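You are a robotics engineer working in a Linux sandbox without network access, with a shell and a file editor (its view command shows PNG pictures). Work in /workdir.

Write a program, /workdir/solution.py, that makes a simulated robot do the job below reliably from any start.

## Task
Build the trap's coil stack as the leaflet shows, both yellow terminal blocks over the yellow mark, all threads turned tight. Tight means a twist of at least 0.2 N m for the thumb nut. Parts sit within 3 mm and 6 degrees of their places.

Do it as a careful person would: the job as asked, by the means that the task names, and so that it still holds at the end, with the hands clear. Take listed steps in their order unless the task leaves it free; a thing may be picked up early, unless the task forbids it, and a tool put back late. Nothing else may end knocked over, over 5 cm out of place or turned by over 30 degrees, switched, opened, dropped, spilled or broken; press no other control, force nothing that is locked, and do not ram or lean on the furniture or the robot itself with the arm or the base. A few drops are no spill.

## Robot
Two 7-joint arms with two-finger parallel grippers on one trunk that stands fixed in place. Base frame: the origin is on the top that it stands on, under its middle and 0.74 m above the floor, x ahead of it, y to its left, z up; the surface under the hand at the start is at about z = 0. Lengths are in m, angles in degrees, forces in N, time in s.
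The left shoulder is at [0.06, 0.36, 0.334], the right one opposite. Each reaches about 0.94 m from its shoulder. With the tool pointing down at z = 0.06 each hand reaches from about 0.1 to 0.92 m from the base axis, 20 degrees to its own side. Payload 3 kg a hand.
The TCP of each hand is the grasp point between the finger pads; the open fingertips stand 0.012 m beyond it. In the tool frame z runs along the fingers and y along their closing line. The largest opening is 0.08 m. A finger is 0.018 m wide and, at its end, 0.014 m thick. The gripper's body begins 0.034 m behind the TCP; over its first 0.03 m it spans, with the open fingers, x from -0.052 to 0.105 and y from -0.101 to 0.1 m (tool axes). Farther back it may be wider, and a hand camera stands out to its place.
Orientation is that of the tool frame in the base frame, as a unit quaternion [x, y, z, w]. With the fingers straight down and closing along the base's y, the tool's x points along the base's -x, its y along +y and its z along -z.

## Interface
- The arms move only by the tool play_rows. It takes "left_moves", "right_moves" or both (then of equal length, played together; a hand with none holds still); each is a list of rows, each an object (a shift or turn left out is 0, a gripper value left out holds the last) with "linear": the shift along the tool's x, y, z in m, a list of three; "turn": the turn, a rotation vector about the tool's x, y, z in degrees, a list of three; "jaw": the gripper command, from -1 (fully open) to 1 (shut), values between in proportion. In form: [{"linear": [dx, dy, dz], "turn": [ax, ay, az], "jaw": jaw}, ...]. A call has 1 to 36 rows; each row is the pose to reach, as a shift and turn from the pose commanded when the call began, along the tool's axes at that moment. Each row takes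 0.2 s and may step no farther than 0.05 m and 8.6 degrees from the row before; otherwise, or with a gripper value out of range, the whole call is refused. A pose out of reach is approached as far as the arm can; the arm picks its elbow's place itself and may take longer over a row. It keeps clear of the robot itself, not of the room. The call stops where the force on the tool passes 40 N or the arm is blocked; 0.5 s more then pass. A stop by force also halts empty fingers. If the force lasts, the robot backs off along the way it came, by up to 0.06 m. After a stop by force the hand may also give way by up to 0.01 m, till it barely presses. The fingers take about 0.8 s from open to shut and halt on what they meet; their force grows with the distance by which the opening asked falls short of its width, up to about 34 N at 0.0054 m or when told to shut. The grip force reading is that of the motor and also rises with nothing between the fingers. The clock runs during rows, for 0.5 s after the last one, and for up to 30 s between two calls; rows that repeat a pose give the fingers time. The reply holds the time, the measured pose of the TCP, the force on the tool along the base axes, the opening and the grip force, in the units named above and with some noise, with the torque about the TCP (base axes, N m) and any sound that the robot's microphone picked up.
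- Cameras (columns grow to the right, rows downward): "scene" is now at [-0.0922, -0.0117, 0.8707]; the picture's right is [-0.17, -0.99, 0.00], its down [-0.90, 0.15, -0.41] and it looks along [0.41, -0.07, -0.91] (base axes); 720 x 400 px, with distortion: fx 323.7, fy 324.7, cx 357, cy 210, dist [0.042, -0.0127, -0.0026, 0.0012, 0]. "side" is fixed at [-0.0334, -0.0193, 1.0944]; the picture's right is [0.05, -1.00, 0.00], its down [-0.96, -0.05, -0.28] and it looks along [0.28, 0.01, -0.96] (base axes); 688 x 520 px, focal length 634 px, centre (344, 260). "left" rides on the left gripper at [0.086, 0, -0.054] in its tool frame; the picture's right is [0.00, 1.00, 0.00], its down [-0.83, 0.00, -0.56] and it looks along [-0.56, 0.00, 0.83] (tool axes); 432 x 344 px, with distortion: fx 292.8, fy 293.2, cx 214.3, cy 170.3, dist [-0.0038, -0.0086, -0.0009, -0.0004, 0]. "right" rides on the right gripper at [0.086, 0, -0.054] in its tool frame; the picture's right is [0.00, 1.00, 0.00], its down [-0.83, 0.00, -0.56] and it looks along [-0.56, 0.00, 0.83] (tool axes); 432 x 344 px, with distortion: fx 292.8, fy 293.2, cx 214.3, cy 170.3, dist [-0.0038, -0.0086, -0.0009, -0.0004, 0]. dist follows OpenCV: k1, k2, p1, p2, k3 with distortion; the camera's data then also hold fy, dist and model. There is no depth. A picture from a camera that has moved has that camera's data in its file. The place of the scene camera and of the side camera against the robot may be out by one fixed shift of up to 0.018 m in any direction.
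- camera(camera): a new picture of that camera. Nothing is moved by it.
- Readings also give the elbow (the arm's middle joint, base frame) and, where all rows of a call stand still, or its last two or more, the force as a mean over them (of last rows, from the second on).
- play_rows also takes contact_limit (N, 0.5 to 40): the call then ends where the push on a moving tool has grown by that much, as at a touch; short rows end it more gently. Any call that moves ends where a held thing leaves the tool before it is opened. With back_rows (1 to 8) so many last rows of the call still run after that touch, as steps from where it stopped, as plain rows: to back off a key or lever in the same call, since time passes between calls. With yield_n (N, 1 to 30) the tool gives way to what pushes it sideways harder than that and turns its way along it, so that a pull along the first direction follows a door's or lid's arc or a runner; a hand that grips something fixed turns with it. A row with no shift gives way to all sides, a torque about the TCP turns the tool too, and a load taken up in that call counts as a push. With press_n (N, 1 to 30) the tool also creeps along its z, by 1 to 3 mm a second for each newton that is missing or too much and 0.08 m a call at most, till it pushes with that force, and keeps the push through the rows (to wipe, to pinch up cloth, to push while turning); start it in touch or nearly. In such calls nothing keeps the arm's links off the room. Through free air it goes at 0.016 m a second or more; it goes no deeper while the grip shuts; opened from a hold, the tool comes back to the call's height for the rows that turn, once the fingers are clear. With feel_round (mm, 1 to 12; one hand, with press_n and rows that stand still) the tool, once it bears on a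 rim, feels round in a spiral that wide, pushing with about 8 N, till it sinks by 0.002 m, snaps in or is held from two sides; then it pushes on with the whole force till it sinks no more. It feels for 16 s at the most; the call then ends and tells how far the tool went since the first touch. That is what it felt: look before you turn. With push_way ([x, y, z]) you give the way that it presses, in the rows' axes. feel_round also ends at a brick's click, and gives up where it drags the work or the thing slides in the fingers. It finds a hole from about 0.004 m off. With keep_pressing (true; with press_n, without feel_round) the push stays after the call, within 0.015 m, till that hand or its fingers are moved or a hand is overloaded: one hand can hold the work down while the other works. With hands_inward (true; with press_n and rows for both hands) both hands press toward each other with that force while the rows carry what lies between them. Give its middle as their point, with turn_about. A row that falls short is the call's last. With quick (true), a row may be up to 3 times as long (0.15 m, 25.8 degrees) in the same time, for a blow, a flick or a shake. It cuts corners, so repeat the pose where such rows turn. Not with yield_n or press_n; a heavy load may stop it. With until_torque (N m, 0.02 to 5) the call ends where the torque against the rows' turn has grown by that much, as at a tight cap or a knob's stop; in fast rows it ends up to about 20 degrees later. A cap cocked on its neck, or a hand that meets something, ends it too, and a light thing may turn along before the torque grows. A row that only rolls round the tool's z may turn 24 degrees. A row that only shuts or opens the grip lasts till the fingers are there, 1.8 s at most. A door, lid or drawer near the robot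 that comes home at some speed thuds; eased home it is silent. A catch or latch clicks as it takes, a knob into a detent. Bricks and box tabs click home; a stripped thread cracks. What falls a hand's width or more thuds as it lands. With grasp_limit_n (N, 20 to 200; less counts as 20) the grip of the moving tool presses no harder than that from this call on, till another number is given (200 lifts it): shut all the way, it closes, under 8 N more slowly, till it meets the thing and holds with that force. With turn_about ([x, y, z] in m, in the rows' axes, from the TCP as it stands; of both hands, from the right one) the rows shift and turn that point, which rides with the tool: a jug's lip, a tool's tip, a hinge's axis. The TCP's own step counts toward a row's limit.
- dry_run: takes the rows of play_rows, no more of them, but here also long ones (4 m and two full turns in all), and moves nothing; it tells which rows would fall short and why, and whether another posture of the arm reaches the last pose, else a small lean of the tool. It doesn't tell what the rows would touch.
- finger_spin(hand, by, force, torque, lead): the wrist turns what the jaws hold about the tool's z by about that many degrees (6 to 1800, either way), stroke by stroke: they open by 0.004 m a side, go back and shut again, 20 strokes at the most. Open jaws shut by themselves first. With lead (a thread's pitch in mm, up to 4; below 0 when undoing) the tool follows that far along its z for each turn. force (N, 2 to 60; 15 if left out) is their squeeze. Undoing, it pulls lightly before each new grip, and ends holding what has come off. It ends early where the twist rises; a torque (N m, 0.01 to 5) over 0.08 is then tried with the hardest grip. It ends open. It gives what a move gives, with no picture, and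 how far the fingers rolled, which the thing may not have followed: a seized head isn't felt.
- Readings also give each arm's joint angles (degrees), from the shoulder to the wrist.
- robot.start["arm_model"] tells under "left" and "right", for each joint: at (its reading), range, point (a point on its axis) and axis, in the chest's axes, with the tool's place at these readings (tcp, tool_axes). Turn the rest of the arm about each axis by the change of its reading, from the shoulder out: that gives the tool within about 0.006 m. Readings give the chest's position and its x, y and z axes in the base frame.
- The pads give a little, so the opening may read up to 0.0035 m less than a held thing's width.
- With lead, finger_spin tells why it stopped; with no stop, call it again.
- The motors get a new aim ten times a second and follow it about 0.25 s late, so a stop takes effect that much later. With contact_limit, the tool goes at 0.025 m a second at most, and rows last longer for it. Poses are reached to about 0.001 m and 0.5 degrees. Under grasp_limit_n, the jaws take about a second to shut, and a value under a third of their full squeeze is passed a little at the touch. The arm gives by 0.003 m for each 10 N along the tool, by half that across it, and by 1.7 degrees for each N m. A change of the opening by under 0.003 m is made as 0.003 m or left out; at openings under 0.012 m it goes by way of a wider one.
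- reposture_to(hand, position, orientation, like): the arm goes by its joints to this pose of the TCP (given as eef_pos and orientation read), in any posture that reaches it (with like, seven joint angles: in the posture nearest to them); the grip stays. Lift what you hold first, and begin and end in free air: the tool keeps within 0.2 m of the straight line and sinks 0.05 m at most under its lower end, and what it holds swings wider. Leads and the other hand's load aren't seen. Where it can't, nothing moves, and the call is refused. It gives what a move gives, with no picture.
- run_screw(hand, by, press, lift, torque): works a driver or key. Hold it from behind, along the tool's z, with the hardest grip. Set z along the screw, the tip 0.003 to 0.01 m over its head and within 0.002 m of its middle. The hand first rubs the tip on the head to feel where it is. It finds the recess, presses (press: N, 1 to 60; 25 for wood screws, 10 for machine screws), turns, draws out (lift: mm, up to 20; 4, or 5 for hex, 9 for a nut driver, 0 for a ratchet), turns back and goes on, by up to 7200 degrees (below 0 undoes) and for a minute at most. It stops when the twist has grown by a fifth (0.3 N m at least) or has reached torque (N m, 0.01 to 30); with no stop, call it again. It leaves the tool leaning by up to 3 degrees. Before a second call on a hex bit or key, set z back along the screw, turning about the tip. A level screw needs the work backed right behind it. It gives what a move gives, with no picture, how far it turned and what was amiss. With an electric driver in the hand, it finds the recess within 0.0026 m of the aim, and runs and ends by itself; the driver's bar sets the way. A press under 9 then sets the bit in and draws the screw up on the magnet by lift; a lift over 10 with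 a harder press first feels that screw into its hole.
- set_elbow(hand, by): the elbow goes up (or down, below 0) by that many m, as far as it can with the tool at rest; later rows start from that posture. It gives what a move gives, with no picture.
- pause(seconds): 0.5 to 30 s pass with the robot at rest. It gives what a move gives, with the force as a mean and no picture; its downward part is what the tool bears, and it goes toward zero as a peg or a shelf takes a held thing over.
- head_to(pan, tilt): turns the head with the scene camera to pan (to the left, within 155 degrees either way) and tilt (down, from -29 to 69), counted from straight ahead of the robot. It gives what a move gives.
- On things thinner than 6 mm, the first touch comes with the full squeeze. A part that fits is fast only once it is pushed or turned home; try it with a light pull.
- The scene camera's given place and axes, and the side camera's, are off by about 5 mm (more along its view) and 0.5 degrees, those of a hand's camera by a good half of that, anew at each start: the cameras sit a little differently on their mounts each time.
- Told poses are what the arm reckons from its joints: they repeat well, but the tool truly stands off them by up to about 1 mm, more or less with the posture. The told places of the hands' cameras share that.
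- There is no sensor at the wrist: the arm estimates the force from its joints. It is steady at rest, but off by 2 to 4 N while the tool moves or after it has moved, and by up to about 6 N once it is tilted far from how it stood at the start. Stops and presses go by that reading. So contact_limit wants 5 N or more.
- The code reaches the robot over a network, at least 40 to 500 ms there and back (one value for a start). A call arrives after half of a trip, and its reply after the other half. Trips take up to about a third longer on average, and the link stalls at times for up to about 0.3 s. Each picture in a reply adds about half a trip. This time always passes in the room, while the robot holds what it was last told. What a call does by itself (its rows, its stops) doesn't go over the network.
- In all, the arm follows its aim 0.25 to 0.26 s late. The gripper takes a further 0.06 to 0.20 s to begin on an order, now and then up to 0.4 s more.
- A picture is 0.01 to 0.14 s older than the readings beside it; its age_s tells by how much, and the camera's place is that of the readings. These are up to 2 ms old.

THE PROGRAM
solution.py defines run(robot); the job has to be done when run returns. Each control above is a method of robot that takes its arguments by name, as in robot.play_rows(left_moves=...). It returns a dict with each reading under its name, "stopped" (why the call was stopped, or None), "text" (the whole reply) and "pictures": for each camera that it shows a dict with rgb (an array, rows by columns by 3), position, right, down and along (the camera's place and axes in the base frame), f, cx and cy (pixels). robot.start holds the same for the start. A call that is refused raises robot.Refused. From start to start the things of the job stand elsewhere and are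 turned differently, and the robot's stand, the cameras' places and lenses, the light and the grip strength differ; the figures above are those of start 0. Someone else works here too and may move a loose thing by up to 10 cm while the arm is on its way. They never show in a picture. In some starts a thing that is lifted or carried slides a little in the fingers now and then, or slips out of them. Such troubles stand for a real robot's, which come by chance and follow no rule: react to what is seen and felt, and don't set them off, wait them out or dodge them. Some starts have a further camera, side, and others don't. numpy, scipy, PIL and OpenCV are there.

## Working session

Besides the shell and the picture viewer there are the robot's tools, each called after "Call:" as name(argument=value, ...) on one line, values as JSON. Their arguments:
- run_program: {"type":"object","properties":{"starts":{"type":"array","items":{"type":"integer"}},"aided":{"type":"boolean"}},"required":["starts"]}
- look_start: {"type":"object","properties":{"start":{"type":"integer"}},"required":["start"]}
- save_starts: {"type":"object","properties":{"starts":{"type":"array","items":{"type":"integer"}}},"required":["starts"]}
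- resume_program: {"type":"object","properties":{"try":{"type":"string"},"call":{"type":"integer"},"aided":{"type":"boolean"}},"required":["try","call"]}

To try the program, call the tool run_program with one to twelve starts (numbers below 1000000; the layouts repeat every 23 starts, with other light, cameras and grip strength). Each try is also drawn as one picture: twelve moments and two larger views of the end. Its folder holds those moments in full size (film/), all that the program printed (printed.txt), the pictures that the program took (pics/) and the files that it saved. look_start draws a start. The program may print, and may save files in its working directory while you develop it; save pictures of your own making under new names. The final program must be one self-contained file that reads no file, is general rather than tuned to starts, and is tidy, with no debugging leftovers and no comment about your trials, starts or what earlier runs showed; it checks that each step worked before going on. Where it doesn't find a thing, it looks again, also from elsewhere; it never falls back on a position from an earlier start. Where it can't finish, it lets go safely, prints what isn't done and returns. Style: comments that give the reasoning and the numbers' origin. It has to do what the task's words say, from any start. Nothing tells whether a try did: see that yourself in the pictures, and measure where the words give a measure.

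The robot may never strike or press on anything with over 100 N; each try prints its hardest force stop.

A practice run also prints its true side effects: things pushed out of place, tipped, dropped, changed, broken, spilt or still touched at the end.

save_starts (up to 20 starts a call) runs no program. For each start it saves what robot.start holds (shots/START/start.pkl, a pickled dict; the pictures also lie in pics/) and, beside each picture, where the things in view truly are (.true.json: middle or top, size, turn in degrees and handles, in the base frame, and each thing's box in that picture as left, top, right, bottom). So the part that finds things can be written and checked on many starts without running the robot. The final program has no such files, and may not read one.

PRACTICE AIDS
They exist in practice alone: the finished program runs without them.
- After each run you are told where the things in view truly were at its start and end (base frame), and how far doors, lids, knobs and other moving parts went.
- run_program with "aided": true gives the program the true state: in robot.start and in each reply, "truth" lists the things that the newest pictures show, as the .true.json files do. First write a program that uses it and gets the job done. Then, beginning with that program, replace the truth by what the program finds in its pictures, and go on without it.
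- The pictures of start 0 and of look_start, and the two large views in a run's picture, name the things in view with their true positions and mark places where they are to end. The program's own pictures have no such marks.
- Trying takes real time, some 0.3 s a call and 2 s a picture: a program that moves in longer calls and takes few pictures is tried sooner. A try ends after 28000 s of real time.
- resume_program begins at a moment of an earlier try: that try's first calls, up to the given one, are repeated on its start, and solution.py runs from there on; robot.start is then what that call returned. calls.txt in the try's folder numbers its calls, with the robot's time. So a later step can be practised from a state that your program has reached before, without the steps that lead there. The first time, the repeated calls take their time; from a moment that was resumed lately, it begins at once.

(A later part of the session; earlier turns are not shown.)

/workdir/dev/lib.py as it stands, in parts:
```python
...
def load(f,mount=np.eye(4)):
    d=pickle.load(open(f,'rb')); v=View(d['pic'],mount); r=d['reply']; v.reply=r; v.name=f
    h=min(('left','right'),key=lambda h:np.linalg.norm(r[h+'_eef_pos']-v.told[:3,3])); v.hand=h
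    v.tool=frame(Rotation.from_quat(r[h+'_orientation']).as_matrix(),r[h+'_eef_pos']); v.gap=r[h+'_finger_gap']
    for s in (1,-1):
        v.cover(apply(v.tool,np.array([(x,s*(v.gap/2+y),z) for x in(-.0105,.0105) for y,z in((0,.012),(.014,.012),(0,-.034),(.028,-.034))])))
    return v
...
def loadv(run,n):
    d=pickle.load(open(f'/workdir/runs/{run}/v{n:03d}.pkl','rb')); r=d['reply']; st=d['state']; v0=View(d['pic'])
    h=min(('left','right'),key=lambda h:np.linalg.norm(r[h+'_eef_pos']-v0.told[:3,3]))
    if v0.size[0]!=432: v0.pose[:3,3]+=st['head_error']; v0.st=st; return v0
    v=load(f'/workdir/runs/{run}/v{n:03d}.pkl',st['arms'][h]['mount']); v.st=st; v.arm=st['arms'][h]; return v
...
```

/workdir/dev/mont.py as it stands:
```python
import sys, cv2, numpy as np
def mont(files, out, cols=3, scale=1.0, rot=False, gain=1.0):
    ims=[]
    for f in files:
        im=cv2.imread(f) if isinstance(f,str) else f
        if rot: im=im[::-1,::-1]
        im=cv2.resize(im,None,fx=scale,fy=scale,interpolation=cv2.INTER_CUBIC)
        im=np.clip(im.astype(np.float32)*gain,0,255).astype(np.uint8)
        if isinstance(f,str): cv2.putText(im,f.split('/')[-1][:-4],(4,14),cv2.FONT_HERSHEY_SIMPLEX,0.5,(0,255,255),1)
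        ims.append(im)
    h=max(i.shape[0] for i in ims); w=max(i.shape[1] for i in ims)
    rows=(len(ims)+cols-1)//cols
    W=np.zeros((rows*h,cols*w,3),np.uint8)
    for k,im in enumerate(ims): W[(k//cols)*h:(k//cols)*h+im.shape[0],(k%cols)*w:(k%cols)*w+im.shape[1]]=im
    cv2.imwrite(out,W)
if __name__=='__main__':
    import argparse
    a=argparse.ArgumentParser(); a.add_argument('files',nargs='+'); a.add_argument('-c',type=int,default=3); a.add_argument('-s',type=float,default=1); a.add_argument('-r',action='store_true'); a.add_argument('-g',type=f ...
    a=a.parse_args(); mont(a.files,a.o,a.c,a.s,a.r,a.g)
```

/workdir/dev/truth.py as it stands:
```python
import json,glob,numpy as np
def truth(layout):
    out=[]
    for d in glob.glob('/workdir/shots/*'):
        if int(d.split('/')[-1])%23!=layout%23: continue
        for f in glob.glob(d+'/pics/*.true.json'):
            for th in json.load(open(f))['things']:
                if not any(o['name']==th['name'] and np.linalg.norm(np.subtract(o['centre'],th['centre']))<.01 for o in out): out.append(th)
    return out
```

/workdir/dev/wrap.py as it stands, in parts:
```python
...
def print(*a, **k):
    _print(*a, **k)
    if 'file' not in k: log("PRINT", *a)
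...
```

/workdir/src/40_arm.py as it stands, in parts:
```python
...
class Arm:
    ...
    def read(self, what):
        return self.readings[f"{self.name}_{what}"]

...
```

```bash
cd /workdir; cat src/60_job.py
```

```text
# ---------------------------------------------------------------- building

LIFT = 0.07  # the hand looks at a part from this far off its grip, and lifts it that far
HOVER = ROD_TOP * MM + 0.02  # the height of a part's underside for the last look at the rods
# The hand stands upright if it can; leaning, it gets at parts beside the robot's own columns.
# At either end of this range it would meet the table: with its camera, or with its back.
TILTS = (0, 15, -15, -27, 30, 45, 55)
# How near to its seat a part has to come before it is let go; for a plate 10 mm. Sight gives its
# height in the fingers to 3 mm, and what is well on the rods slides down by itself.
FAR_ENOUGH = {CELL: 0.0045, NUT: 0.0095, SLEEVE: 0.036}

Pick = collections.namedtuple("Pick", "cost arm thing tilt grasp held joints")
Entry = collections.namedtuple("Entry", "cost joints place drop")


def over(grasp, share=1.0):
    """Where the hand comes from and lifts to: midway between straight up and back along the fingers."""
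    way = np.array([0, 0, 1]) - grasp[:3, 2]
    return shift(*way / np.linalg.norm(way) * LIFT * share) @ grasp


def grasps(thing, tilt):
    """The ways to take a part with a hand that leans by tilt: a cost, the tool's pose, and the part in it."""
    kind, lean, low = thing.kind, math.radians(abs(tilt)), 2.5 * MM
    if thing.upright():
        # Hard by a column, a small part can only be had with the fingertips, which stop short of it.
        depths = [(0, kind.tips)] + ([(4 * MM, low), (8 * MM, low)] if tilt == max(TILTS) and kind.small else [])
        ways = [(short / 0.005, thing, thing.pose @ turn("z", hand_turn) @ shift(short, 0, tips))
                for hand_turn in kind.hand_turns for short, tips in depths]
    elif tilt < 45:  # a toppled part is righted by taking it with one lean and setting it down with the other
        ways = []
    elif thing.lying():  # by the end that is to come up, which for a sleeve is either
        ends = [Thing(kind, thing.middle() @ turn("x", end) @ shift(z=-kind.half[2])) for end in (0, 180)]
        ways = [(0, end, end.footing() @ shift(0.006, 0, low)) for end in ends[:1 if kind is NUT else 2]]
    else:
        ways = [(0, thing, thing.footing() @ turn("z", hand_turn) @ shift(z=low)) for hand_turn in kind.hand_turns]
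    # The pads are 17 mm long and 18 mm wide, with their middle 3.5 mm beyond the TCP.
    tool = shift(z=0.0085 * math.cos(lean) + 0.009 * math.sin(lean)) @ DOWN @ turn("y", tilt) @ shift(z=-0.0035)
    return [(cost, tips @ tool, Thing(kind, inv(tips @ tool) @ part.pose)) for cost, part, tips in ways]


def spinnable(nut):
    """A nut has to sit on the hand's axis to be spun."""
    return slant(DOWN @ nut.pose) < 4 and math.hypot(*nut.pose[:2, 3]) < 2.5 * MM


class Job(Bench):
    """Takes the parts and puts them in their places."""

    def choose_pick(self, things, place, tilts=TILTS):
        """The best way to take one of these parts; if a place is given, with the way on to there."""
        best = None
        for tilt in tilts:
            if best and best.cost < 2.5 + abs(tilt) / 15:  # good enough that more lean cannot pay
                break
            picks = []
            for arm, thing in itertools.product(self.arms, things):
                space = self.space(arm, thing.kind.opening, without=thing)
                for cost, grasp, held in grasps(thing, tilt):
                    found = space.reach(over(grasp), grasp, arm.joints())
                    if found:
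                        cost += found[0] + abs(tilt) / 15 + 0.5 * (arm is not self.active) - thing.merit
                        picks.append(Pick(cost, arm, thing, tilt, grasp, held, found[1]))
            entries = {}
            for pick in sorted(picks, key=lambda each: each.cost):
                if place is not None:
                    # A round part sits alike in all of an arm's grips, so one entry tells for all.
                    key = id(pick) if pick.held.kind.period else (pick.arm, *pick.held.pose[:3, 3].round(3))
                    if key not in entries:
                        entries[key] = self.choose_entry(pick.arm, pick.held, place)
                    if entries[key] is None:
                        continue
                    pick = pick._replace(cost=pick.cost + entries[key].cost / 2)
                if best is None or pick.cost < best.cost:
                    best = pick
        return best

    def choose_entry(self, arm, held, place):
        """The best way to bring a held part down to its place, or None.

        A sleeve is let go a little early, before the rod's tip meets the palm."""
        kind = held.kind
        if kind is NUT and not spinnable(held):
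            return None
        space = self.space(arm, kind.opening, held)
        for drop in (0.006, 0.01, 0.016, 0.024, 0.034) if kind is SLEEVE else (0.0,):
            entries = []
            for angle in range(0, 360, kind.period or 15):
                seat = arm.base @ place @ turn("z", angle) @ inv(held.pose)
                found = space.reach(raised(seat, HOVER - place[2, 3]), raised(seat, drop), arm.joints())
                if found:
                    entries.append(Entry(*found, place @ turn("z", angle), drop))
            if entries:
                return min(entries, key=lambda entry: entry.cost)
        return None

    def approach(self, pick):
        """Goes over the part, looks again since it may have been moved, and comes down round it.

        Gives the part as it will sit in the tool."""
        arm, kind = pick.arm, pick.thing.kind
        if abs(arm.opening - kind.opening) > 2 * MM:
            arm.set_jaws(kind.opening)
        self.travel(arm, pick.joints)
        options = sorted(((size_of(offset(pick.grasp, grasp)), thing, grasp, held)
                          for thing in self.note(arm.view()) if thing.kind is kind
                          for _, grasp, held in grasps(thing, pick.tilt)), key=lambda each: each[0])
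        options = [each[1:] for each in options if each[0] < 0.03]
        arm.barred.append(over(pick.grasp))  # not to be tried again if it fails from here
        if not options:
            self.loose = [each for each in self.loose if each is not pick.thing]
            raise Trouble(f"the {kind.name} is not where it was")
        for thing, grasp, held in options:
            way = [over(grasp, 0.5), grasp]
            if self.allows(arm, way, without=thing) and arm.would_reach(way):
                break
        else:
            raise Trouble(f"the {kind.name} needs another grip")
        arm.slide(way[0])
        if arm.feel(grasp) and arm.feel(grasp) and size_of(offset(grasp, arm.aim)) > 2.5 * MM:
            raise Trouble(f"the fingers met something over the {kind.name}")
        arm.barred.pop()
        self.loose = [each for each in self.loose if each is not thing]
        return held

    def take(self, pick):
        arm, kind = pick.arm, pick.thing.kind
        held = self.approach(pick)
        arm.set_jaws(0, grasp_limit_n=20 if kind is CELL else 200)  # glass gets the gentlest grip
        if not arm.grips(kind):
            raise Trouble(f"the jaws shut to {arm.read('finger_gap') / MM:.0f} mm, which is not a {kind.name}")
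        arm.held, self.dropped = held, None
        if arm.slide(over(arm.aim)):
            raise Trouble(f"the {kind.name} caught on something")

    def allows(self, arm, poses, opening=None, without=None):
        """Whether the arm can go straight from pose to pose."""
        path = arm.joints()[None]
        for pose in poses:
            path = np.vstack([path, arm.linkage.follow(path[-1], pose)])
        return self.space(arm, opening, without=without).allows(path)

    def check_grip(self, arm, view):
        """Measures how the part sits in the fingers. It can slide and turn only between the pads.

        It may have slid farther than a fit reaches, so the fit may start from several places. A round
        part is tried only along its axis: from this near, too many other poses look nearly right."""
        tool, held, kind = arm.pose(), arm.held, arm.held.kind
        grooved = not kind.period and slant(DOWN @ held.pose) < 5  # the pads' grooves centre it
        spread = spreads(0.15, 0.3, 2, 0.3, 0.3, 0) if grooved else spreads(2, 0.3, 1, 0.3, 1.5, 0.7)
        pose, share = refine(view, kind.solids, tool @ held.pose, spread, 2.5 * MM, tool)
        if share < 0.7:
            slips = [np.eye(4)] + [slip for way in (-1, 1) if kind.period for slip in (
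                *(shift(way * x * MM) for x in (4, 9)), *(turn("y", way * pitch) for pitch in (4, 9, 15, 22)),
                turn("z", way * 5))]
            starts = [tool @ slip @ held.pose @ shift(z=z * MM) for slip in slips for z in (3, 0, -4, -8)]
            rough, _ = best_fit(view, kind, starts, spread, [2.5 * MM], tool)
            other = refine(view, kind.solids, rough, spread, 2.5 * MM, tool)
            if other[1] > share + 0.1:
                pose, share = other
        if share < 0.45:
            raise Trouble(f"the {kind.name} cannot be made out in the fingers")
        held.pose = inv(tool) @ pose
        view.cover(apply(pose, kind.corners))

    def check_base(self, arm, view):
        """The base's pose as seen from here, since the arm's own error changes with its posture."""
        pose, share = refine(view, BASE.solids + self.screens(), arm.base, spreads(1.5, 1.5, 0.5, 0, 0, 0.3), 3.5 * MM)
        return pose if share > 0.5 else arm.base

    def put(self, arm, entry):
        """Brings the held part over the rods, aims it by sight and lowers it by feel."""
        kind = arm.held.kind
        self.travel(arm, entry.joints)
        rise = HOVER - entry.place[2, 3]
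        for _ in range(3):
            view = arm.view()
            self.check_grip(arm, view)
            seat = self.check_base(arm, view) @ entry.place @ inv(arm.held.pose)
            way = [raised(seat, rise - 0.015), raised(seat, entry.drop)]
            if not self.allows(arm, way, kind.opening) or kind is NUT and not spinnable(arm.held):
                raise Trouble(f"the {kind.name} cannot go on as it is held")
            if self.lower(arm, seat, entry):
                return self.let_go(arm, kind, seat, rise)
            print(f"The {kind.name} did not go on; aiming anew.")
            arm.slide(at_height(arm.aim, seat[2, 3] + rise))
        raise Trouble(f"the {kind.name} does not go on")

    def let_go(self, arm, kind, seat, rise):
        """Leaves a part on the stack, a nut only once it is tight, and takes the hand up."""
        arm.held, self.dropped, self.last_seen = None, kind, seat[:3, 3]  # until it is seen in its place
        if kind is NUT:
            self.tighten(arm, seat)
        arm.set_jaws(kind.opening)
        arm.slide(at_height(arm.aim, seat[2, 3] + rise))

    def lower(self, arm, seat, entry):
        """Lowers the held part over the rods' tips, or into the pocket, and on to its seat.

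        Gives whether it got far enough down to be let go."""
        kind = arm.held.kind
        end = 0.006 if kind is NUT else entry.drop  # a nut's thread takes 6 mm over its seat

        def height():
            return arm.pose()[2, 3] - seat[2, 3]

        def down_to(mark, newtons):  # a stop leaves the hand where the rods have drawn it
            return arm.feel(at_height(arm.aim, seat[2, 3] + mark), newtons)

        if kind is CELL:
            started = self.tuck(arm, seat)
        else:
            tips = ROD_TOP * MM - entry.place[2, 3]
            arm.slide(raised(seat, tips + 0.005))
            # The rods' tips taper over 3.5 mm; a part that stops on them twice is not over its holes.
            on_tips = max(tips - 0.004, FAR_ENOUGH[NUT])
            started = not all(down_to(tips - 0.007, 7) and height() > on_tips for _ in range(2)) or arm.feel_for_hole()
        for _ in range(5 if started else 0):  # rubbing can stop it on the way
            before = height()
            if not down_to(end - 1 * MM, 7 if kind in (CELL, NUT) else 12) or height() > before - 0.3 * MM:
                break
        # A nut that resists a pull has caught its thread, wherever it seems to be.
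        return height() < FAR_ENOUGH.get(kind, 0.01) or kind is NUT and bool(arm.feel(raised(arm.aim, 6 * MM), 20))

    def tuck(self, arm, seat):
        """Starts the cell into its pocket, which is only 2 mm longer than it. Gives whether it went in.

        One end goes in first, well short of its wall, and is drawn up to that wall. The other
        end is then sure to clear its own wall."""
        cell, held = seat @ arm.held.pose, arm.held.pose
        far = -np.sign(held[0, 0])  # the end away from the camera, so that the camera rises
        corner = shift(far * 0.035)

        def tool(along, aside, height, lean):
            return cell @ shift(far * along, aside, height) @ corner @ turn("y", far * lean) @ inv(held @ corner)

        for aside in (0, 1.2 * MM, -1.2 * MM):  # the pocket's play to either side
            arm.slide(tool(-3 * MM, aside, 0.015, 6))
            dipped = tool(-3 * MM, aside, 0.006, 6)
            if not arm.feel(dipped) or arm.aim[2, 3] < dipped[2, 3] + 2 * MM:
                arm.slide(tool(4 * MM, aside, 0.006, 6), 0.001, contact_limit=6)
                along = far * (inv(cell @ corner) @ arm.pose() @ held @ corner)[0, 3]
                arm.feel(tool(along - 0.5 * MM, aside, 0.005, 0))
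                return True
        return False

    def tighten(self, arm, seat):
        """Spins a nut down its M6 thread (1 mm a turn) until it takes half again the 0.2 N m asked for."""
        for _ in range(8):
            stopped = arm.call("finger_spin", hand=arm.name, by=1800, force=15, torque=0.3, lead=1.0)["stopped"]
            arm.aim = arm.pose()
            if "torque" in (stopped or ""):
                return
            # The hand sinks a little faster than the nut, so it is set back before it meets the plate.
            arm.set_jaws(NUT.opening)
            arm.slide(at_height(arm.aim, seat[2, 3] + 3 * MM))
        raise Trouble("a nut did not come tight")

    def sits(self, arm, view, part):
        """Whether the picture shows the part in its place."""
        place = self.check_base(arm, view) @ part.pose
        pose, share = refine(view, part.kind.solids, place, spreads(0.7, 0.7, 2, 0.5, 0.5, 0.5), 3 * MM)
        error = offset(place, pose)
        return share > 0.45 and np.linalg.norm(error[:3]) < 3.5 * MM and np.linalg.norm(error[3:]) < math.radians(4)

    def verify(self, arm, part):
        """Checks by sight that a part is in its place, from up to three sides."""
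        if self.sits(arm, arm.view(), part):
            return True
        for choice in (1, 2):
            look = self.look_at(apply(self.base, part.pose[:3, 3]), 0.19, choice)
            if look and self.sits(*look, part):
                return True
        return False

    def free_spot(self, arm, place, shunned):
        """Where to set the held part down, as upright as the hand can and fit to be taken afresh.

        Gives the arm's posture over the spot, the tool's pose on it, and the part as it will lie."""
        held, kind = arm.held, arm.held.kind
        tilt = np.clip(math.degrees(math.atan2(held.pose[0, 2], -held.pose[2, 2])), min(TILTS), max(TILTS))
        part = Thing(kind, DOWN @ turn("y", tilt) @ held.pose)
        tool = shift(*-part.footing()[:3, 3]) @ DOWN @ turn("y", tilt)  # with the part on the origin
        space = self.space(arm, kind.opening, held)
        spots = np.array(list(itertools.product(np.arange(0.24, 0.62, 0.04), np.arange(-0.52, 0.53, 0.04), [0.01])))
        room = distances(spots, space.blocks + space.own + space.other + shunned) - kind.radius
        # Best is a roomy spot close by, which the head has seen bare, and where the arm is not cramped.
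        around = spin("z", np.arange(12) * np.pi / 6)[:, :, 0] * (kind.radius + 0.01)
        bare = sample(self.overview.open * (1 - self.overview.strange), self.overview.project(spots[:, None] + around))
        cramp = np.maximum(0.42 - np.hypot(*(spots - arm.linkage.shoulder)[:, :2].T), 0)
        cost = np.linalg.norm(spots - arm.aim[:3, 3], axis=1) - 6 * np.minimum(room, 0.07) - bare.mean(1) + 3 * cramp
        usable = (room > 0.02) & (apply(inv(self.leaflet), spots)[:, 1] < 0) & self.on_mat(spots)
        for x, y, _ in spots[usable][cost[usable].argsort()]:
            seats = [level(x, y, 0, yaw) @ tool for yaw in range(0, 360, 30)]
            options = [(*found, seat) for seat in seats if (found := space.reach(over(seat), seat, arm.joints()))]
            if options:
                _, joints, seat = min(options, key=lambda each: each[0])
                thing = Thing(kind, seat @ held.pose)
                if thing.upright():  # it settles flat
                    thing.pose = at_height(thing.footing(), 0)
                if place is None or not thing.upright() or self.choose_pick([thing], place, tilts=[0]):
                    return joints, seat, thing
        raise Trouble(f"there is no room to set the {kind.name} down")

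    def set_down(self, arm, place):
        """Puts the held part on the table.

        An early touch may be something that has not been seen, so another spot is tried. If the
        touch comes just as early there, the part has only slid in the fingers."""
        shunned, touches = [], []
        for _ in range(3):
            joints, seat, thing = self.free_spot(arm, place, shunned)
            self.travel(arm, joints)
            arm.slide(raised(seat, 0.035))
            for _ in range(3):  # the force's own error can stop it short
                if not arm.feel(raised(seat, -2 * MM)) or arm.aim[2, 3] < seat[2, 3] + 3 * MM:
                    break
            early = arm.aim[2, 3] - seat[2, 3]
            if early < 5 * MM or any(abs(early - touch) < 3 * MM for touch in touches):
                arm.held = None
                arm.set_jaws(thing.kind.opening)
                self.loose.append(thing)
                arm.slide(over(seat))
                return
            arm.slide(over(seat))
            shunned.append(block(thing.pose, (0, 0, 0.03), thing.kind.radius))
            touches.append(early)
        raise Trouble(f"the {thing.kind.name} meets something wherever it is set down")

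    def rise(self, arm):
        """Goes straight up off the rods, or out from among the parts the way it came."""
        if arm.shut and not arm.held:
            arm.set_jaws(np.clip(arm.read("finger_gap") + 0.015, 0.03, 0.08))
        if apart(arm.aim, self.base) < 0.17:
            goal = at_height(arm.aim, HOVER + 0.03)
        else:
            goal = over(arm.aim, (0.085 - arm.aim[2, 3]) / LIFT)
        if goal[2, 3] > arm.aim[2, 3] + 8 * MM:
            arm.slide(goal)

    def attempt(self, kind, place):
        """One go at a step. Gives whether the part is then in its place."""
        things = [thing for thing in self.loose if thing.kind is kind]
        # What has come to lie on the base or the stack is in the way of its fellows.
        things = [thing for thing in things if thing.lowest() > 3 * MM] or things
        threaded = [thing for thing in things if kind is NUT and apart(thing.pose, self.base @ place) < 6 * MM]
        pick = (self.choose_pick(threaded, None, [0]) or self.choose_pick(things, place)
                or self.choose_pick(things, None))
        if pick is None:
            # What is in the way may be only an old or false sighting, so all that is forgotten.
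            self.loose = [each for each in self.loose if apart(each.pose, things[0].pose) > 0.1]
            self.last_seen = things[0].pose[:3, 3]
            for arm in self.arms:
                arm.barred.clear()
            raise Trouble(f"neither arm can reach the {kind.name}")
        arm, self.last_seen = pick.arm, pick.thing.pose[:3, 3]
        if pick.thing in threaded:
            self.let_go(arm, kind, arm.base @ place @ inv(self.approach(pick).pose), HOVER - place[2, 3])
        else:
            self.take(pick)
            entry = self.choose_entry(arm, arm.held, place)
            if entry is None:
                self.set_down(arm, place)
                return False
            self.put(arm, entry)
        if not self.verify(arm, Thing(kind, place)):
            raise Trouble(f"the {kind.name} does not show in its place")
        return True

    def recover(self, kind, place):
        """Frees the hand after some trouble. Gives whether the part has ended in its place after all."""
        arm = self.active
        if arm is None:
            return False
        if arm.lost_at is not None:
            self.dropped, self.last_seen, arm.lost_at = kind, arm.lost_at[:3, 3], None
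        self.rise(arm)
        if arm.held:
            self.set_down(arm, place)
        elif self.dropped and self.last_seen is not None:
            there = apart(shift(*self.last_seen), self.base @ place) < 0.05
            if there and kind is not NUT and self.verify(arm, Thing(kind, place)):
                return True
            self.look_for_parts(self.last_seen, 0.27)
        return False

    def get_ready(self):
        for _ in range(3):
            try:
                return self.survey()
            except Trouble as trouble:
                print(f"Looking again: {trouble}.")
        raise Trouble("the bench could not be surveyed")

    def do_step(self, kind, place):
        self.last_seen, troubled, troubles = None, False, 0
        for arm in self.arms:
            arm.barred.clear()
        for _ in range(30):
            try:
                if not troubled and not self.search_for(kind, self.last_seen):
                    break
                if self.recover(kind, place) if troubled else self.attempt(kind, place):
                    self.built.append(Thing(kind, place))
                    self.dropped = None
                    return
                troubled = False
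            except Trouble as trouble:
                print(f"Trying again: {trouble}.")
                troubled, troubles = True, troubles + 1
                if troubles >= 3:  # it may not be lying flat on the table as it seems to
                    self.dropped = kind
        else:
            raise Trouble(f"the {kind.name} could not be put on")
        raise Trouble(f"the {kind.name} could not be found")

    def stand_down(self):
        """Leaves nothing in the hands, and takes them out of the way."""
        for _ in range(3):
            try:
                if self.active and self.leaflet is not None:
                    self.rise(self.active)
                    if self.active.held:
                        self.set_down(self.active, None)
                return self.park()
            except Trouble as trouble:
                print(f"While standing down: {trouble}.")


def run(robot):
    job = Job(robot)
    try:
        job.get_ready()
        for kind, place in STEPS:
            job.do_step(kind, place)
    except Trouble as trouble:
        print(f"Giving up: {trouble}.")
    job.stand_down()
    missing = [kind.name for kind, _ in STEPS[len(job.built):]]
    print(f"Not put on: {', '.join(missing)}." if missing else "The stack is built and its four nuts are tight.")
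```

```bash
cd /workdir/dev; ls; cat t_sits2.py; cat lib.py; cat wrap.py; cat drops.py; cat ed.py
```

```text
base0.py
bases.pkl
cal.py
dims.py
drops.py
e1.py
e2.py
e3.py
e4.py
e5.py
e5base.py
e6.py
ed.py
fake.py
gen_tight.py
kin0.py
lib.py
mont.py
probe_s.pkl
t_allow.py
t_col.py
t_dims.py
t_disp.py
t_dq.py
t_dq2.py
t_dq3.py
t_dq4.py
t_dq5.py
t_dq6.py
t_drop.py
t_g128.py
t_g2.py
t_grip.py
t_grip2.py
t_hard.py
t_l12.py
t_l12b.py
t_leaf.py
t_leaf2.py
t_mat.py
t_miss.py
t_park.py
t_post.py
t_post2.py
t_probe.py
t_probe2.py
t_probe3.py
t_probe4.py
t_probe5.py
t_prof.py
t_reach.py
t_ref.py
t_ref2.py
t_regr.py
t_rows.py
t_scene.py
t_sight.py
t_sits.py
t_sits2.py
t_slips.py
t_tint.py
t_wall.py
t_wall2.py
truth.py
util.py
vis0.py
wrap.py
x_margin.py
x_probe.py
x_probe2.py
x_probe3.py
import pickle,numpy as np
np.set_printoptions(precision=2,suppress=True,linewidth=200)
o=pickle.load(open('/tmp/sits0.pkl','rb'))+pickle.load(open('/tmp/sits1.pkl','rb'))
for k in dict.fromkeys(x[2] for x in o):
    for y in (1,0):
        F=np.array([x[4] for x in o if x[2]==k and x[3]==y])
        if len(F): print(f'{k:14}',y,len(F),*[f'{n}:'+str(np.nanpercentile(F[:,c],[0,10,50,90,100])) for c,n in enumerate(['s0','s1','err','col'])])
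import glob,pickle,sys,time,json,os
sys.path.insert(0,'/workdir/dev')
for f in sorted(glob.glob('/workdir/src/*.py')): exec(compile(open(f).read(),f,'exec'))
from mont import mont
from truth import truth
np.set_printoptions(precision=3,suppress=True,linewidth=170)
def load(f,mount=np.eye(4)):
    d=pickle.load(open(f,'rb')); v=View(d['pic'],mount); r=d['reply']; v.reply=r; v.name=f
    h=min(('left','right'),key=lambda h:np.linalg.norm(r[h+'_eef_pos']-v.told[:3,3])); v.hand=h
    v.tool=frame(Rotation.from_quat(r[h+'_orientation']).as_matrix(),r[h+'_eef_pos']); v.gap=r[h+'_finger_gap']
    for s in (1,-1):
        v.cover(apply(v.tool,np.array([(x,s*(v.gap/2+y),z) for x in(-.0105,.0105) for y,z in((0,.012),(.014,.012),(0,-.034),(.028,-.034))])))
    return v
def draw(v,items,s=2,gain=1.3):
    im=np.clip(cv2.resize(v.image[:,:,::-1],None,fx=s,fy=s,interpolation=cv2.INTER_CUBIC)*gain,0,255)
    im=(im*(.6+.4*cv2.resize(v.open,None,fx=s,fy=s))[...,None]).astype(np.uint8)
    for solids,pose,*txt in items:
        M=inv(v.pose)@pose; P,at,n,ok=v.edges_near(M,solids,1.5); uv=v.pixels(apply(M,P)); ok=ok&(np.linalg.norm(uv-at,axis=1)<1)
        for u,o in zip(uv,ok): cv2.circle(im,tuple(((u*s+(s-1)/2)*8).astype(int)),8,(0,255,0) if o else (0,0,255),-1,cv2.LINE_AA,3)
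        if txt: cv2.putText(im,txt[0],tuple((v.project(pose[:3,3])*s).astype(int)),0,.45,(0,255,255),1)
    return im
KN={k.name:k for k in KINDS}
def loadv(run,n):
    d=pickle.load(open(f'/workdir/runs/{run}/v{n:03d}.pkl','rb')); r=d['reply']; st=d['state']; v0=View(d['pic'])
    h=min(('left','right'),key=lambda h:np.linalg.norm(r[h+'_eef_pos']-v0.told[:3,3]))
    if v0.size[0]!=432: v0.pose[:3,3]+=st['head_error']; v0.st=st; return v0
    v=load(f'/workdir/runs/{run}/v{n:03d}.pkl',st['arms'][h]['mount']); v.st=st; v.arm=st['arms'][h]; return v
def revive(v):
    "A Job in the state that a logged picture was taken in"
    class R:
        class Refused(Exception): pass
        start=None
    r=R(); lay=pickle.load(open('/workdir/shots/0/start.pkl','rb')); r.start=lay
    j=Job(r); st=v.st; j.arms[0].readings.update(getattr(v,'reply',{}))
    j.base,j.leaflet,j.head_error=st['base'],st['leaflet'],st['head_error']
    j.dropped=KN.get(st.get('dropped'))
    j.built=[Thing(KN[k],p) for k,p in st['built']]; j.loose=[]
    for k,p,m in st['loose']:
        t=Thing(KN[k],p); t.merit=m; j.loose.append(t)
    for a in j.arms:
        s=st['arms'][a.name]; a.mount,a.base,a.aim,a.opening=s['mount'],s['base'],s['aim'],s['opening']
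        a.held=s['held'] and Thing(KN[s['held'][0]],s['held'][1])
        if st['active']==a.name: j.active=a
    return j


# ================================================================ development wrapper
import pickle as _pk, time as _tm, traceback as _tb
np.set_printoptions(precision=2, suppress=True, linewidth=200)
_LOG = open("log.txt", "w"); _S = dict(job=None, n=0, t0=_tm.time(), t=0.0)
def log(*a): print(f"[{_S['t']:6.1f}|{_tm.time()-_S['t0']:6.0f}]", *a, file=_LOG, flush=True)
def six(a, b): return (offset(a, b) * [1e3, 1e3, 1e3, 57.3, 57.3, 57.3]).round(2)
def state(job):
    return dict(dropped=job.dropped and job.dropped.name, base=job.base, leaflet=job.leaflet, head_error=job.head_error, active=job.active and job.active.name,
                loose=[(t.kind.name, t.pose, t.merit) for t in job.loose], built=[(t.kind.name, t.pose) for t in job.built],
                arms={a.name: dict(mount=a.mount, base=a.base, aim=a.aim, opening=a.opening, held=a.held and (a.held.kind.name, a.held.pose)) for a in job.arms})
def _short(s): return s.replace('the force on the tool changed by as much as was asked', 'TOUCH').split('; the commanded')[0].replace('stopped in ', '').replace(' (left hand)', '').replace(' (right hand)', '')[:140]
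class Proxy:
    def __init__(s, r): s._r = r; s.start = r.start; s.Refused = r.Refused
    def __getattr__(s, name):
        def call(**kw):
            try: r = getattr(s._r, name)(**kw)
            except s.Refused as e: log("REFUSED", name, e, *([np.round(_S['job'].arms[0].readings[kw['hand']+'_joint angles']), '->', np.round(kw['like'])] if 'like' in kw else [])); raise
            _S['t'] = r.get('time_s', _S['t']); _S['n'] += 1
            if name == 'dry_run':
                _S['n'] -= 1
                if 'fall short' in r['text']: log('DRY', r['text'][:170])
            elif name == 'camera':
                pic = _S['pic'] = r['pictures'][kw['camera']]
                _pk.dump(dict(pic=pic, reply={**{k: v for k, v in _S['job'].arms[0].readings.items() if k != 'pictures'}, **{k: v for k, v in r.items() if k != 'pictures'}}, state=state(_S['job'])), open(f"v{_S['n']:03d}.pkl", 'wb'))
                log(f"#{_S['n']} camera", kw['camera'])
            else:
                h = kw.get('hand') or ('left' if 'left_moves' in kw else 'right')
                opts = {k: v for k, v in kw.items() if k not in ('hand', 'position', 'orientation', 'like', 'left_moves', 'right_moves')}
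                dq = f"dq={np.abs(np.array(r[h+'_joint angles'])-kw['like']).max():.1f} q={np.round(kw['like'])}" if 'like' in kw else ''
                log(f"#{_S['n']} {name[:6]} {h[0]} {opts or ''} p={np.round(np.array(r[h+'_eef_pos'])*1e3,1)} F={r[h+'_contact_force']} gap={r[h+'_finger_gap']*1e3:.1f}/{r[h+'_finger_force']} {dq} {r.get('fingers rolled','')} {_short(r['stopped'] or '')}", *[l for l in r['text'].split('\n') if 'sound' in l or 'heard' in l or 'felt' in l])
            return r
        return call
def _spy(owner, name, show):
    f = getattr(owner, name)
    def g(*a, **k):
        t = _tm.time(); r = f(*a, **k); s = show(r, *a, **k)
        if s is not None: log(f"  {name} ({_tm.time()-t:.1f}s)", s)
        return r
    setattr(owner, name, g)
_refine = refine
def refine(view, solids, pose, spread, leeway, axes=None):
    import sys; r = _refine(view, solids, pose, spread, leeway, axes); who = sys._getframe(1).f_code.co_name
    if who not in ('candidates','perched','check_grip','<genexpr>','<listcomp>'):
        ax = pose if axes is None else axes
        log(f"  refine {who}", six(ax, r[0] @ inv(pose) @ ax), f"share {r[1]:.2f}")
    return r
_spy(Bench, 'note', lambda r, *a: '; '.join(f"{t.kind.name.split()[0 if 'coil' in t.kind.name or 'clamp' in t.kind.name else -1]}{f'(s{slant(t.pose):.0f} z{t.lowest()*1e3:.0f})' if slant(t.pose) > 1 or abs(t.lowest()) > .001 else ''} {t.middle()[0,3]*1e3:.1f},{t.middle()[1,3]*1e3:.1f},{heading(t.footing()):.0f} m{t.merit:.2f}" for t in r))
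_spy(Bench, 'calibrate', lambda r, s, arm: f"{arm.name} mount {six(np.eye(4), arm.mount)} base {arm.base[:2,3]*1e3} {heading(arm.base):.2f}")
_spy(Job, 'choose_pick', lambda r, *a, **k: r and f"{r.arm.name} {r.thing.kind.name} at {r.thing.pose[:2,3]*1e3} tilt {r.tilt} cost {r.cost:.2f}")
import sys as _sys
_spy(Job, 'choose_entry', lambda r, *a: None if _sys._getframe(2).f_code.co_name == 'choose_pick' else r and f"cost {r.cost:.2f} turn {heading(r.place):.0f} drop {r.drop}" or 'NONE')
_spy(Space, 'route', lambda r, *a, **k: 'NONE' if r is None else f"{len(r)} postures" if len(r) > 2 else None)
_cg = Job.check_grip
def _cg2(self, arm, view):
    old = arm.held.pose.copy(); _cg(self, arm, view); t = arm.pose()
    sh = _refine(View(_S['pic'], arm.mount), arm.held.kind.solids, t @ arm.held.pose, spreads(0,0,0,0,0,0), 0.001, t)[1]
    log("  grip", arm.held.kind.name, six(np.eye(4), arm.held.pose @ inv(old)), f"share~{sh:.2f}")
Job.check_grip = _cg2
_print = print
def print(*a, **k):
    _print(*a, **k)
    if 'file' not in k: log("PRINT", *a)
_init = Bench.__init__
def _init2(self, robot): _init(self, robot); _S['job'] = self
Bench.__init__ = _init2
_run = run
def run(robot):
    try: _run(Proxy(robot))
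    except Exception: print(_tb.format_exc())
    print(f"end t={_S['t']:.0f} real={_tm.time()-_S['t0']:.0f}")


# ---- practice only: lets parts fall near the base, to try the recovery
_put = Job.put
_D = dict(rng=None, done=set())
def _put2(self, arm, entry):
    if _D['rng'] is None:
        _D['rng'] = np.random.default_rng(int(abs(self.base[0, 3] * 1e7)) % 100000)
    rng, kind, step = _D['rng'], arm.held.kind, len(self.built)
    if step not in _D['done']:
        _D['done'].add(step)
        if rng.random() < (0.33 if kind.count == 1 else 0.22):
            self.travel(arm, entry.joints)
            for _ in range(20):
                a, d = rng.uniform(0, 6.283), rng.uniform(0.0, 0.12)
                goal = shift(d * math.cos(a), d * math.sin(a), rng.uniform(0, 0.02)) @ arm.aim
                if self.allows(arm, [goal]): break
            arm.slide(goal)
            held, arm.held = arm.held, None
            arm.set_jaws(kind.opening); arm.lost_at = arm.pose()
            print(f"FORCED DROP of {kind.name} step {step} at base", (apply(inv(self.base), (arm.pose() @ held.pose)[:3, 3]) * 1e3).round())
            raise Trouble("forced slip")
    return _put(self, arm, entry)
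Job.put = _put2
Job.tighten_real = Job.tighten
def sub(f,a,b,n=1):
    s=open(f).read(); assert s.count(a)>=1,(f,a); open(f,'w').write(s.replace(a,b) if n==0 else s.replace(a,b,n))
def between(f,a,b,new):
    s=open(f).read(); i=s.index(a); j=s.index(b,i) if b else len(s); open(f,'w').write(s[:i]+new+s[j:])
H,P,V,K,A,B,J=['/workdir/src/'+n+'.py' for n in('00_head','10_parts','20_vision','30_kin','40_arm','50_bench','60_job')]; W='/workdir/dev/wrap.py'
```

```bash
cd /workdir/dev; cat t_sits.py; python t_sits2.py; ls /tmp/*.pkl; df -h /workdir | tail -1
```

```text
exec(open('lib.py').read())
import re
class A: pass
def feats(j,v,part,built):
    a=A(); a.base=v.arm['base']; j.built=built
    base=j.check_base(a,v); place=base@part.pose; kind=part.kind
    sp=spreads(0.7,0.7,2,0.5,0.5,0.5)
    p0,s0=refine(v,kind.solids,place,sp,3*MM)
    scr=[s.screen(inv(part.pose)@b.pose) for b in built for s in b.kind.solids]
    for s in scr: s.half=s.half-MM*1.0
    p1,s1=refine(v,kind.solids+scr,place,sp,3*MM)
    e=offset(place,p1)
    suits=np.exp(-(((v.tints-kind.tint)/kind.spread)**2).sum(2)/4).astype(np.float32)
    top=kind.solids[0]
    g=np.array(list(itertools.product(np.linspace(-.9,.9,15),np.linspace(-.9,.9,15),[1])))*top.half+top.middle
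    eye=apply(inv(p1),v.pose[:3,3])
    ok=~np.any([s.hides(g,eye) for s in kind.solids+scr],0)
    if top.round: ok&=np.hypot(*g[:,:2].T)<top.half[0]
    for h in top.holes: ok&=np.hypot(*(g-h.middle)[:,:2].T)>h.half[0]
    g=apply(p1,g[ok]); g=g[v.shows(g)]
    col=sample(suits,v.project(g)).mean() if len(g)>3 else np.nan
    t=np.median(sample(v.tints,v.project(g)),0) if len(g)>3 else np.full(3,np.nan)
    return [s0,s1,np.linalg.norm(e[:3])*1e3,col,*t]
out=[]
runs=sorted(glob.glob('/workdir/runs/019_*')+glob.glob('/workdir/runs/020_*'))[int(sys.argv[1])::2]
for d in runs:
    r=os.path.basename(d); L=open(d+'/log.txt').read().split('\n')
    for i,l in enumerate(L):
        if 'refine sits' in l and ('choose_pick' in L[i+1] or 'stack is' in ''.join(L[i:i+8])) :
            n=int(re.search(r'#(\d+)',L[i-2])[1]); v=loadv(r,n); j=revive(v); k=len(j.built); built=list(j.built)
            part=Thing(*STEPS[k]); out.append((r,n,part.kind.name,1,feats(j,v,part,built)))
            if k<12:
                nx=Thing(*STEPS[k+1]); out.append((r,n,nx.kind.name,0,feats(j,v,nx,built+[part])))
pickle.dump(out,open(f'/tmp/sits{sys.argv[1]}.pkl','wb'))
red coil       1 23 s0:[0.77 0.79 0.82 0.85 0.86] s1:[0.77 0.79 0.82 0.85 0.86] err:[0.39 0.51 0.78 0.96 1.23] col:[0.59 0.62 0.67 0.82 0.84]
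cell cradle    1 22 s0:[0.72 0.75 0.78 0.81 0.83] s1:[0.72 0.75 0.78 0.81 0.83] err:[0.04 0.13 0.69 0.92 1.07] col:[0.13 0.77 0.83 0.87 0.88]
cell cradle    0 23 s0:[0.28 0.3  0.34 0.4  0.45] s1:[0.28 0.3  0.34 0.4  0.45] err:[0.54 1.16 2.32 2.94 3.14] col:[0.04 0.05 0.2  0.22 0.24]
glass cell     1 22 s0:[0.69 0.74 0.8  0.85 0.87] s1:[0.69 0.72 0.82 0.9  0.94] err:[0.3  0.55 0.93 1.82 2.12] col:[0.21 0.85 0.88 0.91 0.92]
glass cell     0 22 s0:[0.41 0.42 0.55 0.6  0.62] s1:[0.4  0.49 0.56 0.62 0.7 ] err:[0.96 1.45 2.81 3.57 4.32] col:[0.08 0.08 0.1  0.12 0.29]
spacer sleeve  1 81 s0:[0.65 0.77 0.84 0.89 0.91] s1:[0.65 0.77 0.84 0.89 0.91] err:[0.12 0.27 0.53 1.04 1.58] col:[0.03 0.65 0.73 0.77 0.87]
spacer sleeve  0 81 s0:[0.   0.   0.24 0.36 0.47] s1:[0.   0.   0.24 0.36 0.47] err:[0.   0.   0.57 1.25 2.37] col:[0.11 0.19 0.24 0.5  0.7 ]
blue coil      1 19 s0:[0.73 0.77 0.8  0.82 0.82] s1:[0.73 0.77 0.8  0.82 0.82] err:[0.02 0.31 0.47 0.82 1.19] col:[0.42 0.48 0.5  0.78 0.8 ]
blue coil      0 22 s0:[0.16 0.18 0.25 0.34 0.66] s1:[0.16 0.18 0.25 0.34 0.66] err:[0.13 0.36 1.41 2.73 3.04] col:[0.06 0.09 0.16 0.22 0.23]
clamp plate    1 22 s0:[0.65 0.7  0.78 0.84 0.88] s1:[0.65 0.7  0.78 0.84 0.88] err:[0.21 0.4  0.65 0.89 1.29] col:[0.22 0.28 0.48 0.61 0.72]
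clamp plate    0 19 s0:[0.22 0.24 0.3  0.37 0.4 ] s1:[0.22 0.24 0.3  0.37 0.4 ] err:[0.3  0.53 0.86 1.45 2.9 ] col:[0.12 0.13 0.22 0.27 0.31]
thumb nut      1 82 s0:[0.76 0.82 0.88 0.93 0.96] s1:[0.76 0.82 0.88 0.93 0.96] err:[0.13 0.29 0.9  1.66 2.05] col:[0.61 0.67 0.86 0.94 0.97]
thumb nut      0 82 s0:[0.   0.   0.12 0.41 0.62] s1:[0.   0.   0.12 0.41 0.62] err:[0.   0.   0.49 1.77 2.84] col:[0.09 0.11 0.18 0.29 0.36]
/tmp/rows.pkl
/tmp/rows0.pkl
/tmp/rows1.pkl
/tmp/sits0.pkl
/tmp/sits1.pkl
/tmp/tight.pkl
/dev/vda        252G  4.6G   77G   6% /
```

```bash
cd /workdir/dev; cat > t_s3.py <<'E'
exec(open('lib.py').read())
o=pickle.load(open('/tmp/sits0.pkl','rb'))+pickle.load(open('/tmp/sits1.pkl','rb'))
ims=[]
for r,n,k,y,f in o:
    if y and f[3]<0.3 and k!='clamp plate' or (not y and f[0]>0.6):
        print(r,n,k,y,np.round(f,2)); v=loadv(r,n); ims.append(np.clip(v.image[:,:,::-1],0,255).astype(np.uint8))
while len(ims)%3: ims.append(ims[0]*0)
cv2.imwrite('/tmp/a.png',np.vstack([np.hstack(ims[i:i+3]) for i in range(0,len(ims),3)]))
E
python t_s3.py
```

```text
019_start126 158 spacer sleeve 1 [ 0.86  0.86  0.53  0.28  0.26 -0.2   0.35]
019_start129 136 spacer sleeve 1 [ 0.89  0.89  0.77  0.03  0.25 -0.39  0.23]
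019_start134 211 thumb nut 0 [0.62 0.62 0.73  nan  nan  nan  nan]
020_start120 153 blue coil 0 [ 0.66  0.66  0.13  0.06  0.31 -0.08  0.02]
019_start123 72 glass cell 1 [ 0.78  0.87  0.9   0.25 -0.12  0.25  0.39]
019_start127 51 cell cradle 1 [ 0.75  0.75  0.43  0.13  0.01 -0.01 -0.02]
020_start121 50 glass cell 0 [ 0.61  0.7   4.32  0.11  0.36 -0.07 -0.37]
020_start127 53 cell cradle 1 [ 0.75  0.75  0.1   0.14  0.01 -0.01 -0.02]
020_start127 74 glass cell 1 [ 0.8   0.89  2.12  0.21 -0.16  0.26  0.27]
020_start137 95 glass cell 0 [ 0.62  0.62  3.1   0.11  0.36 -0.07 -0.39]
```

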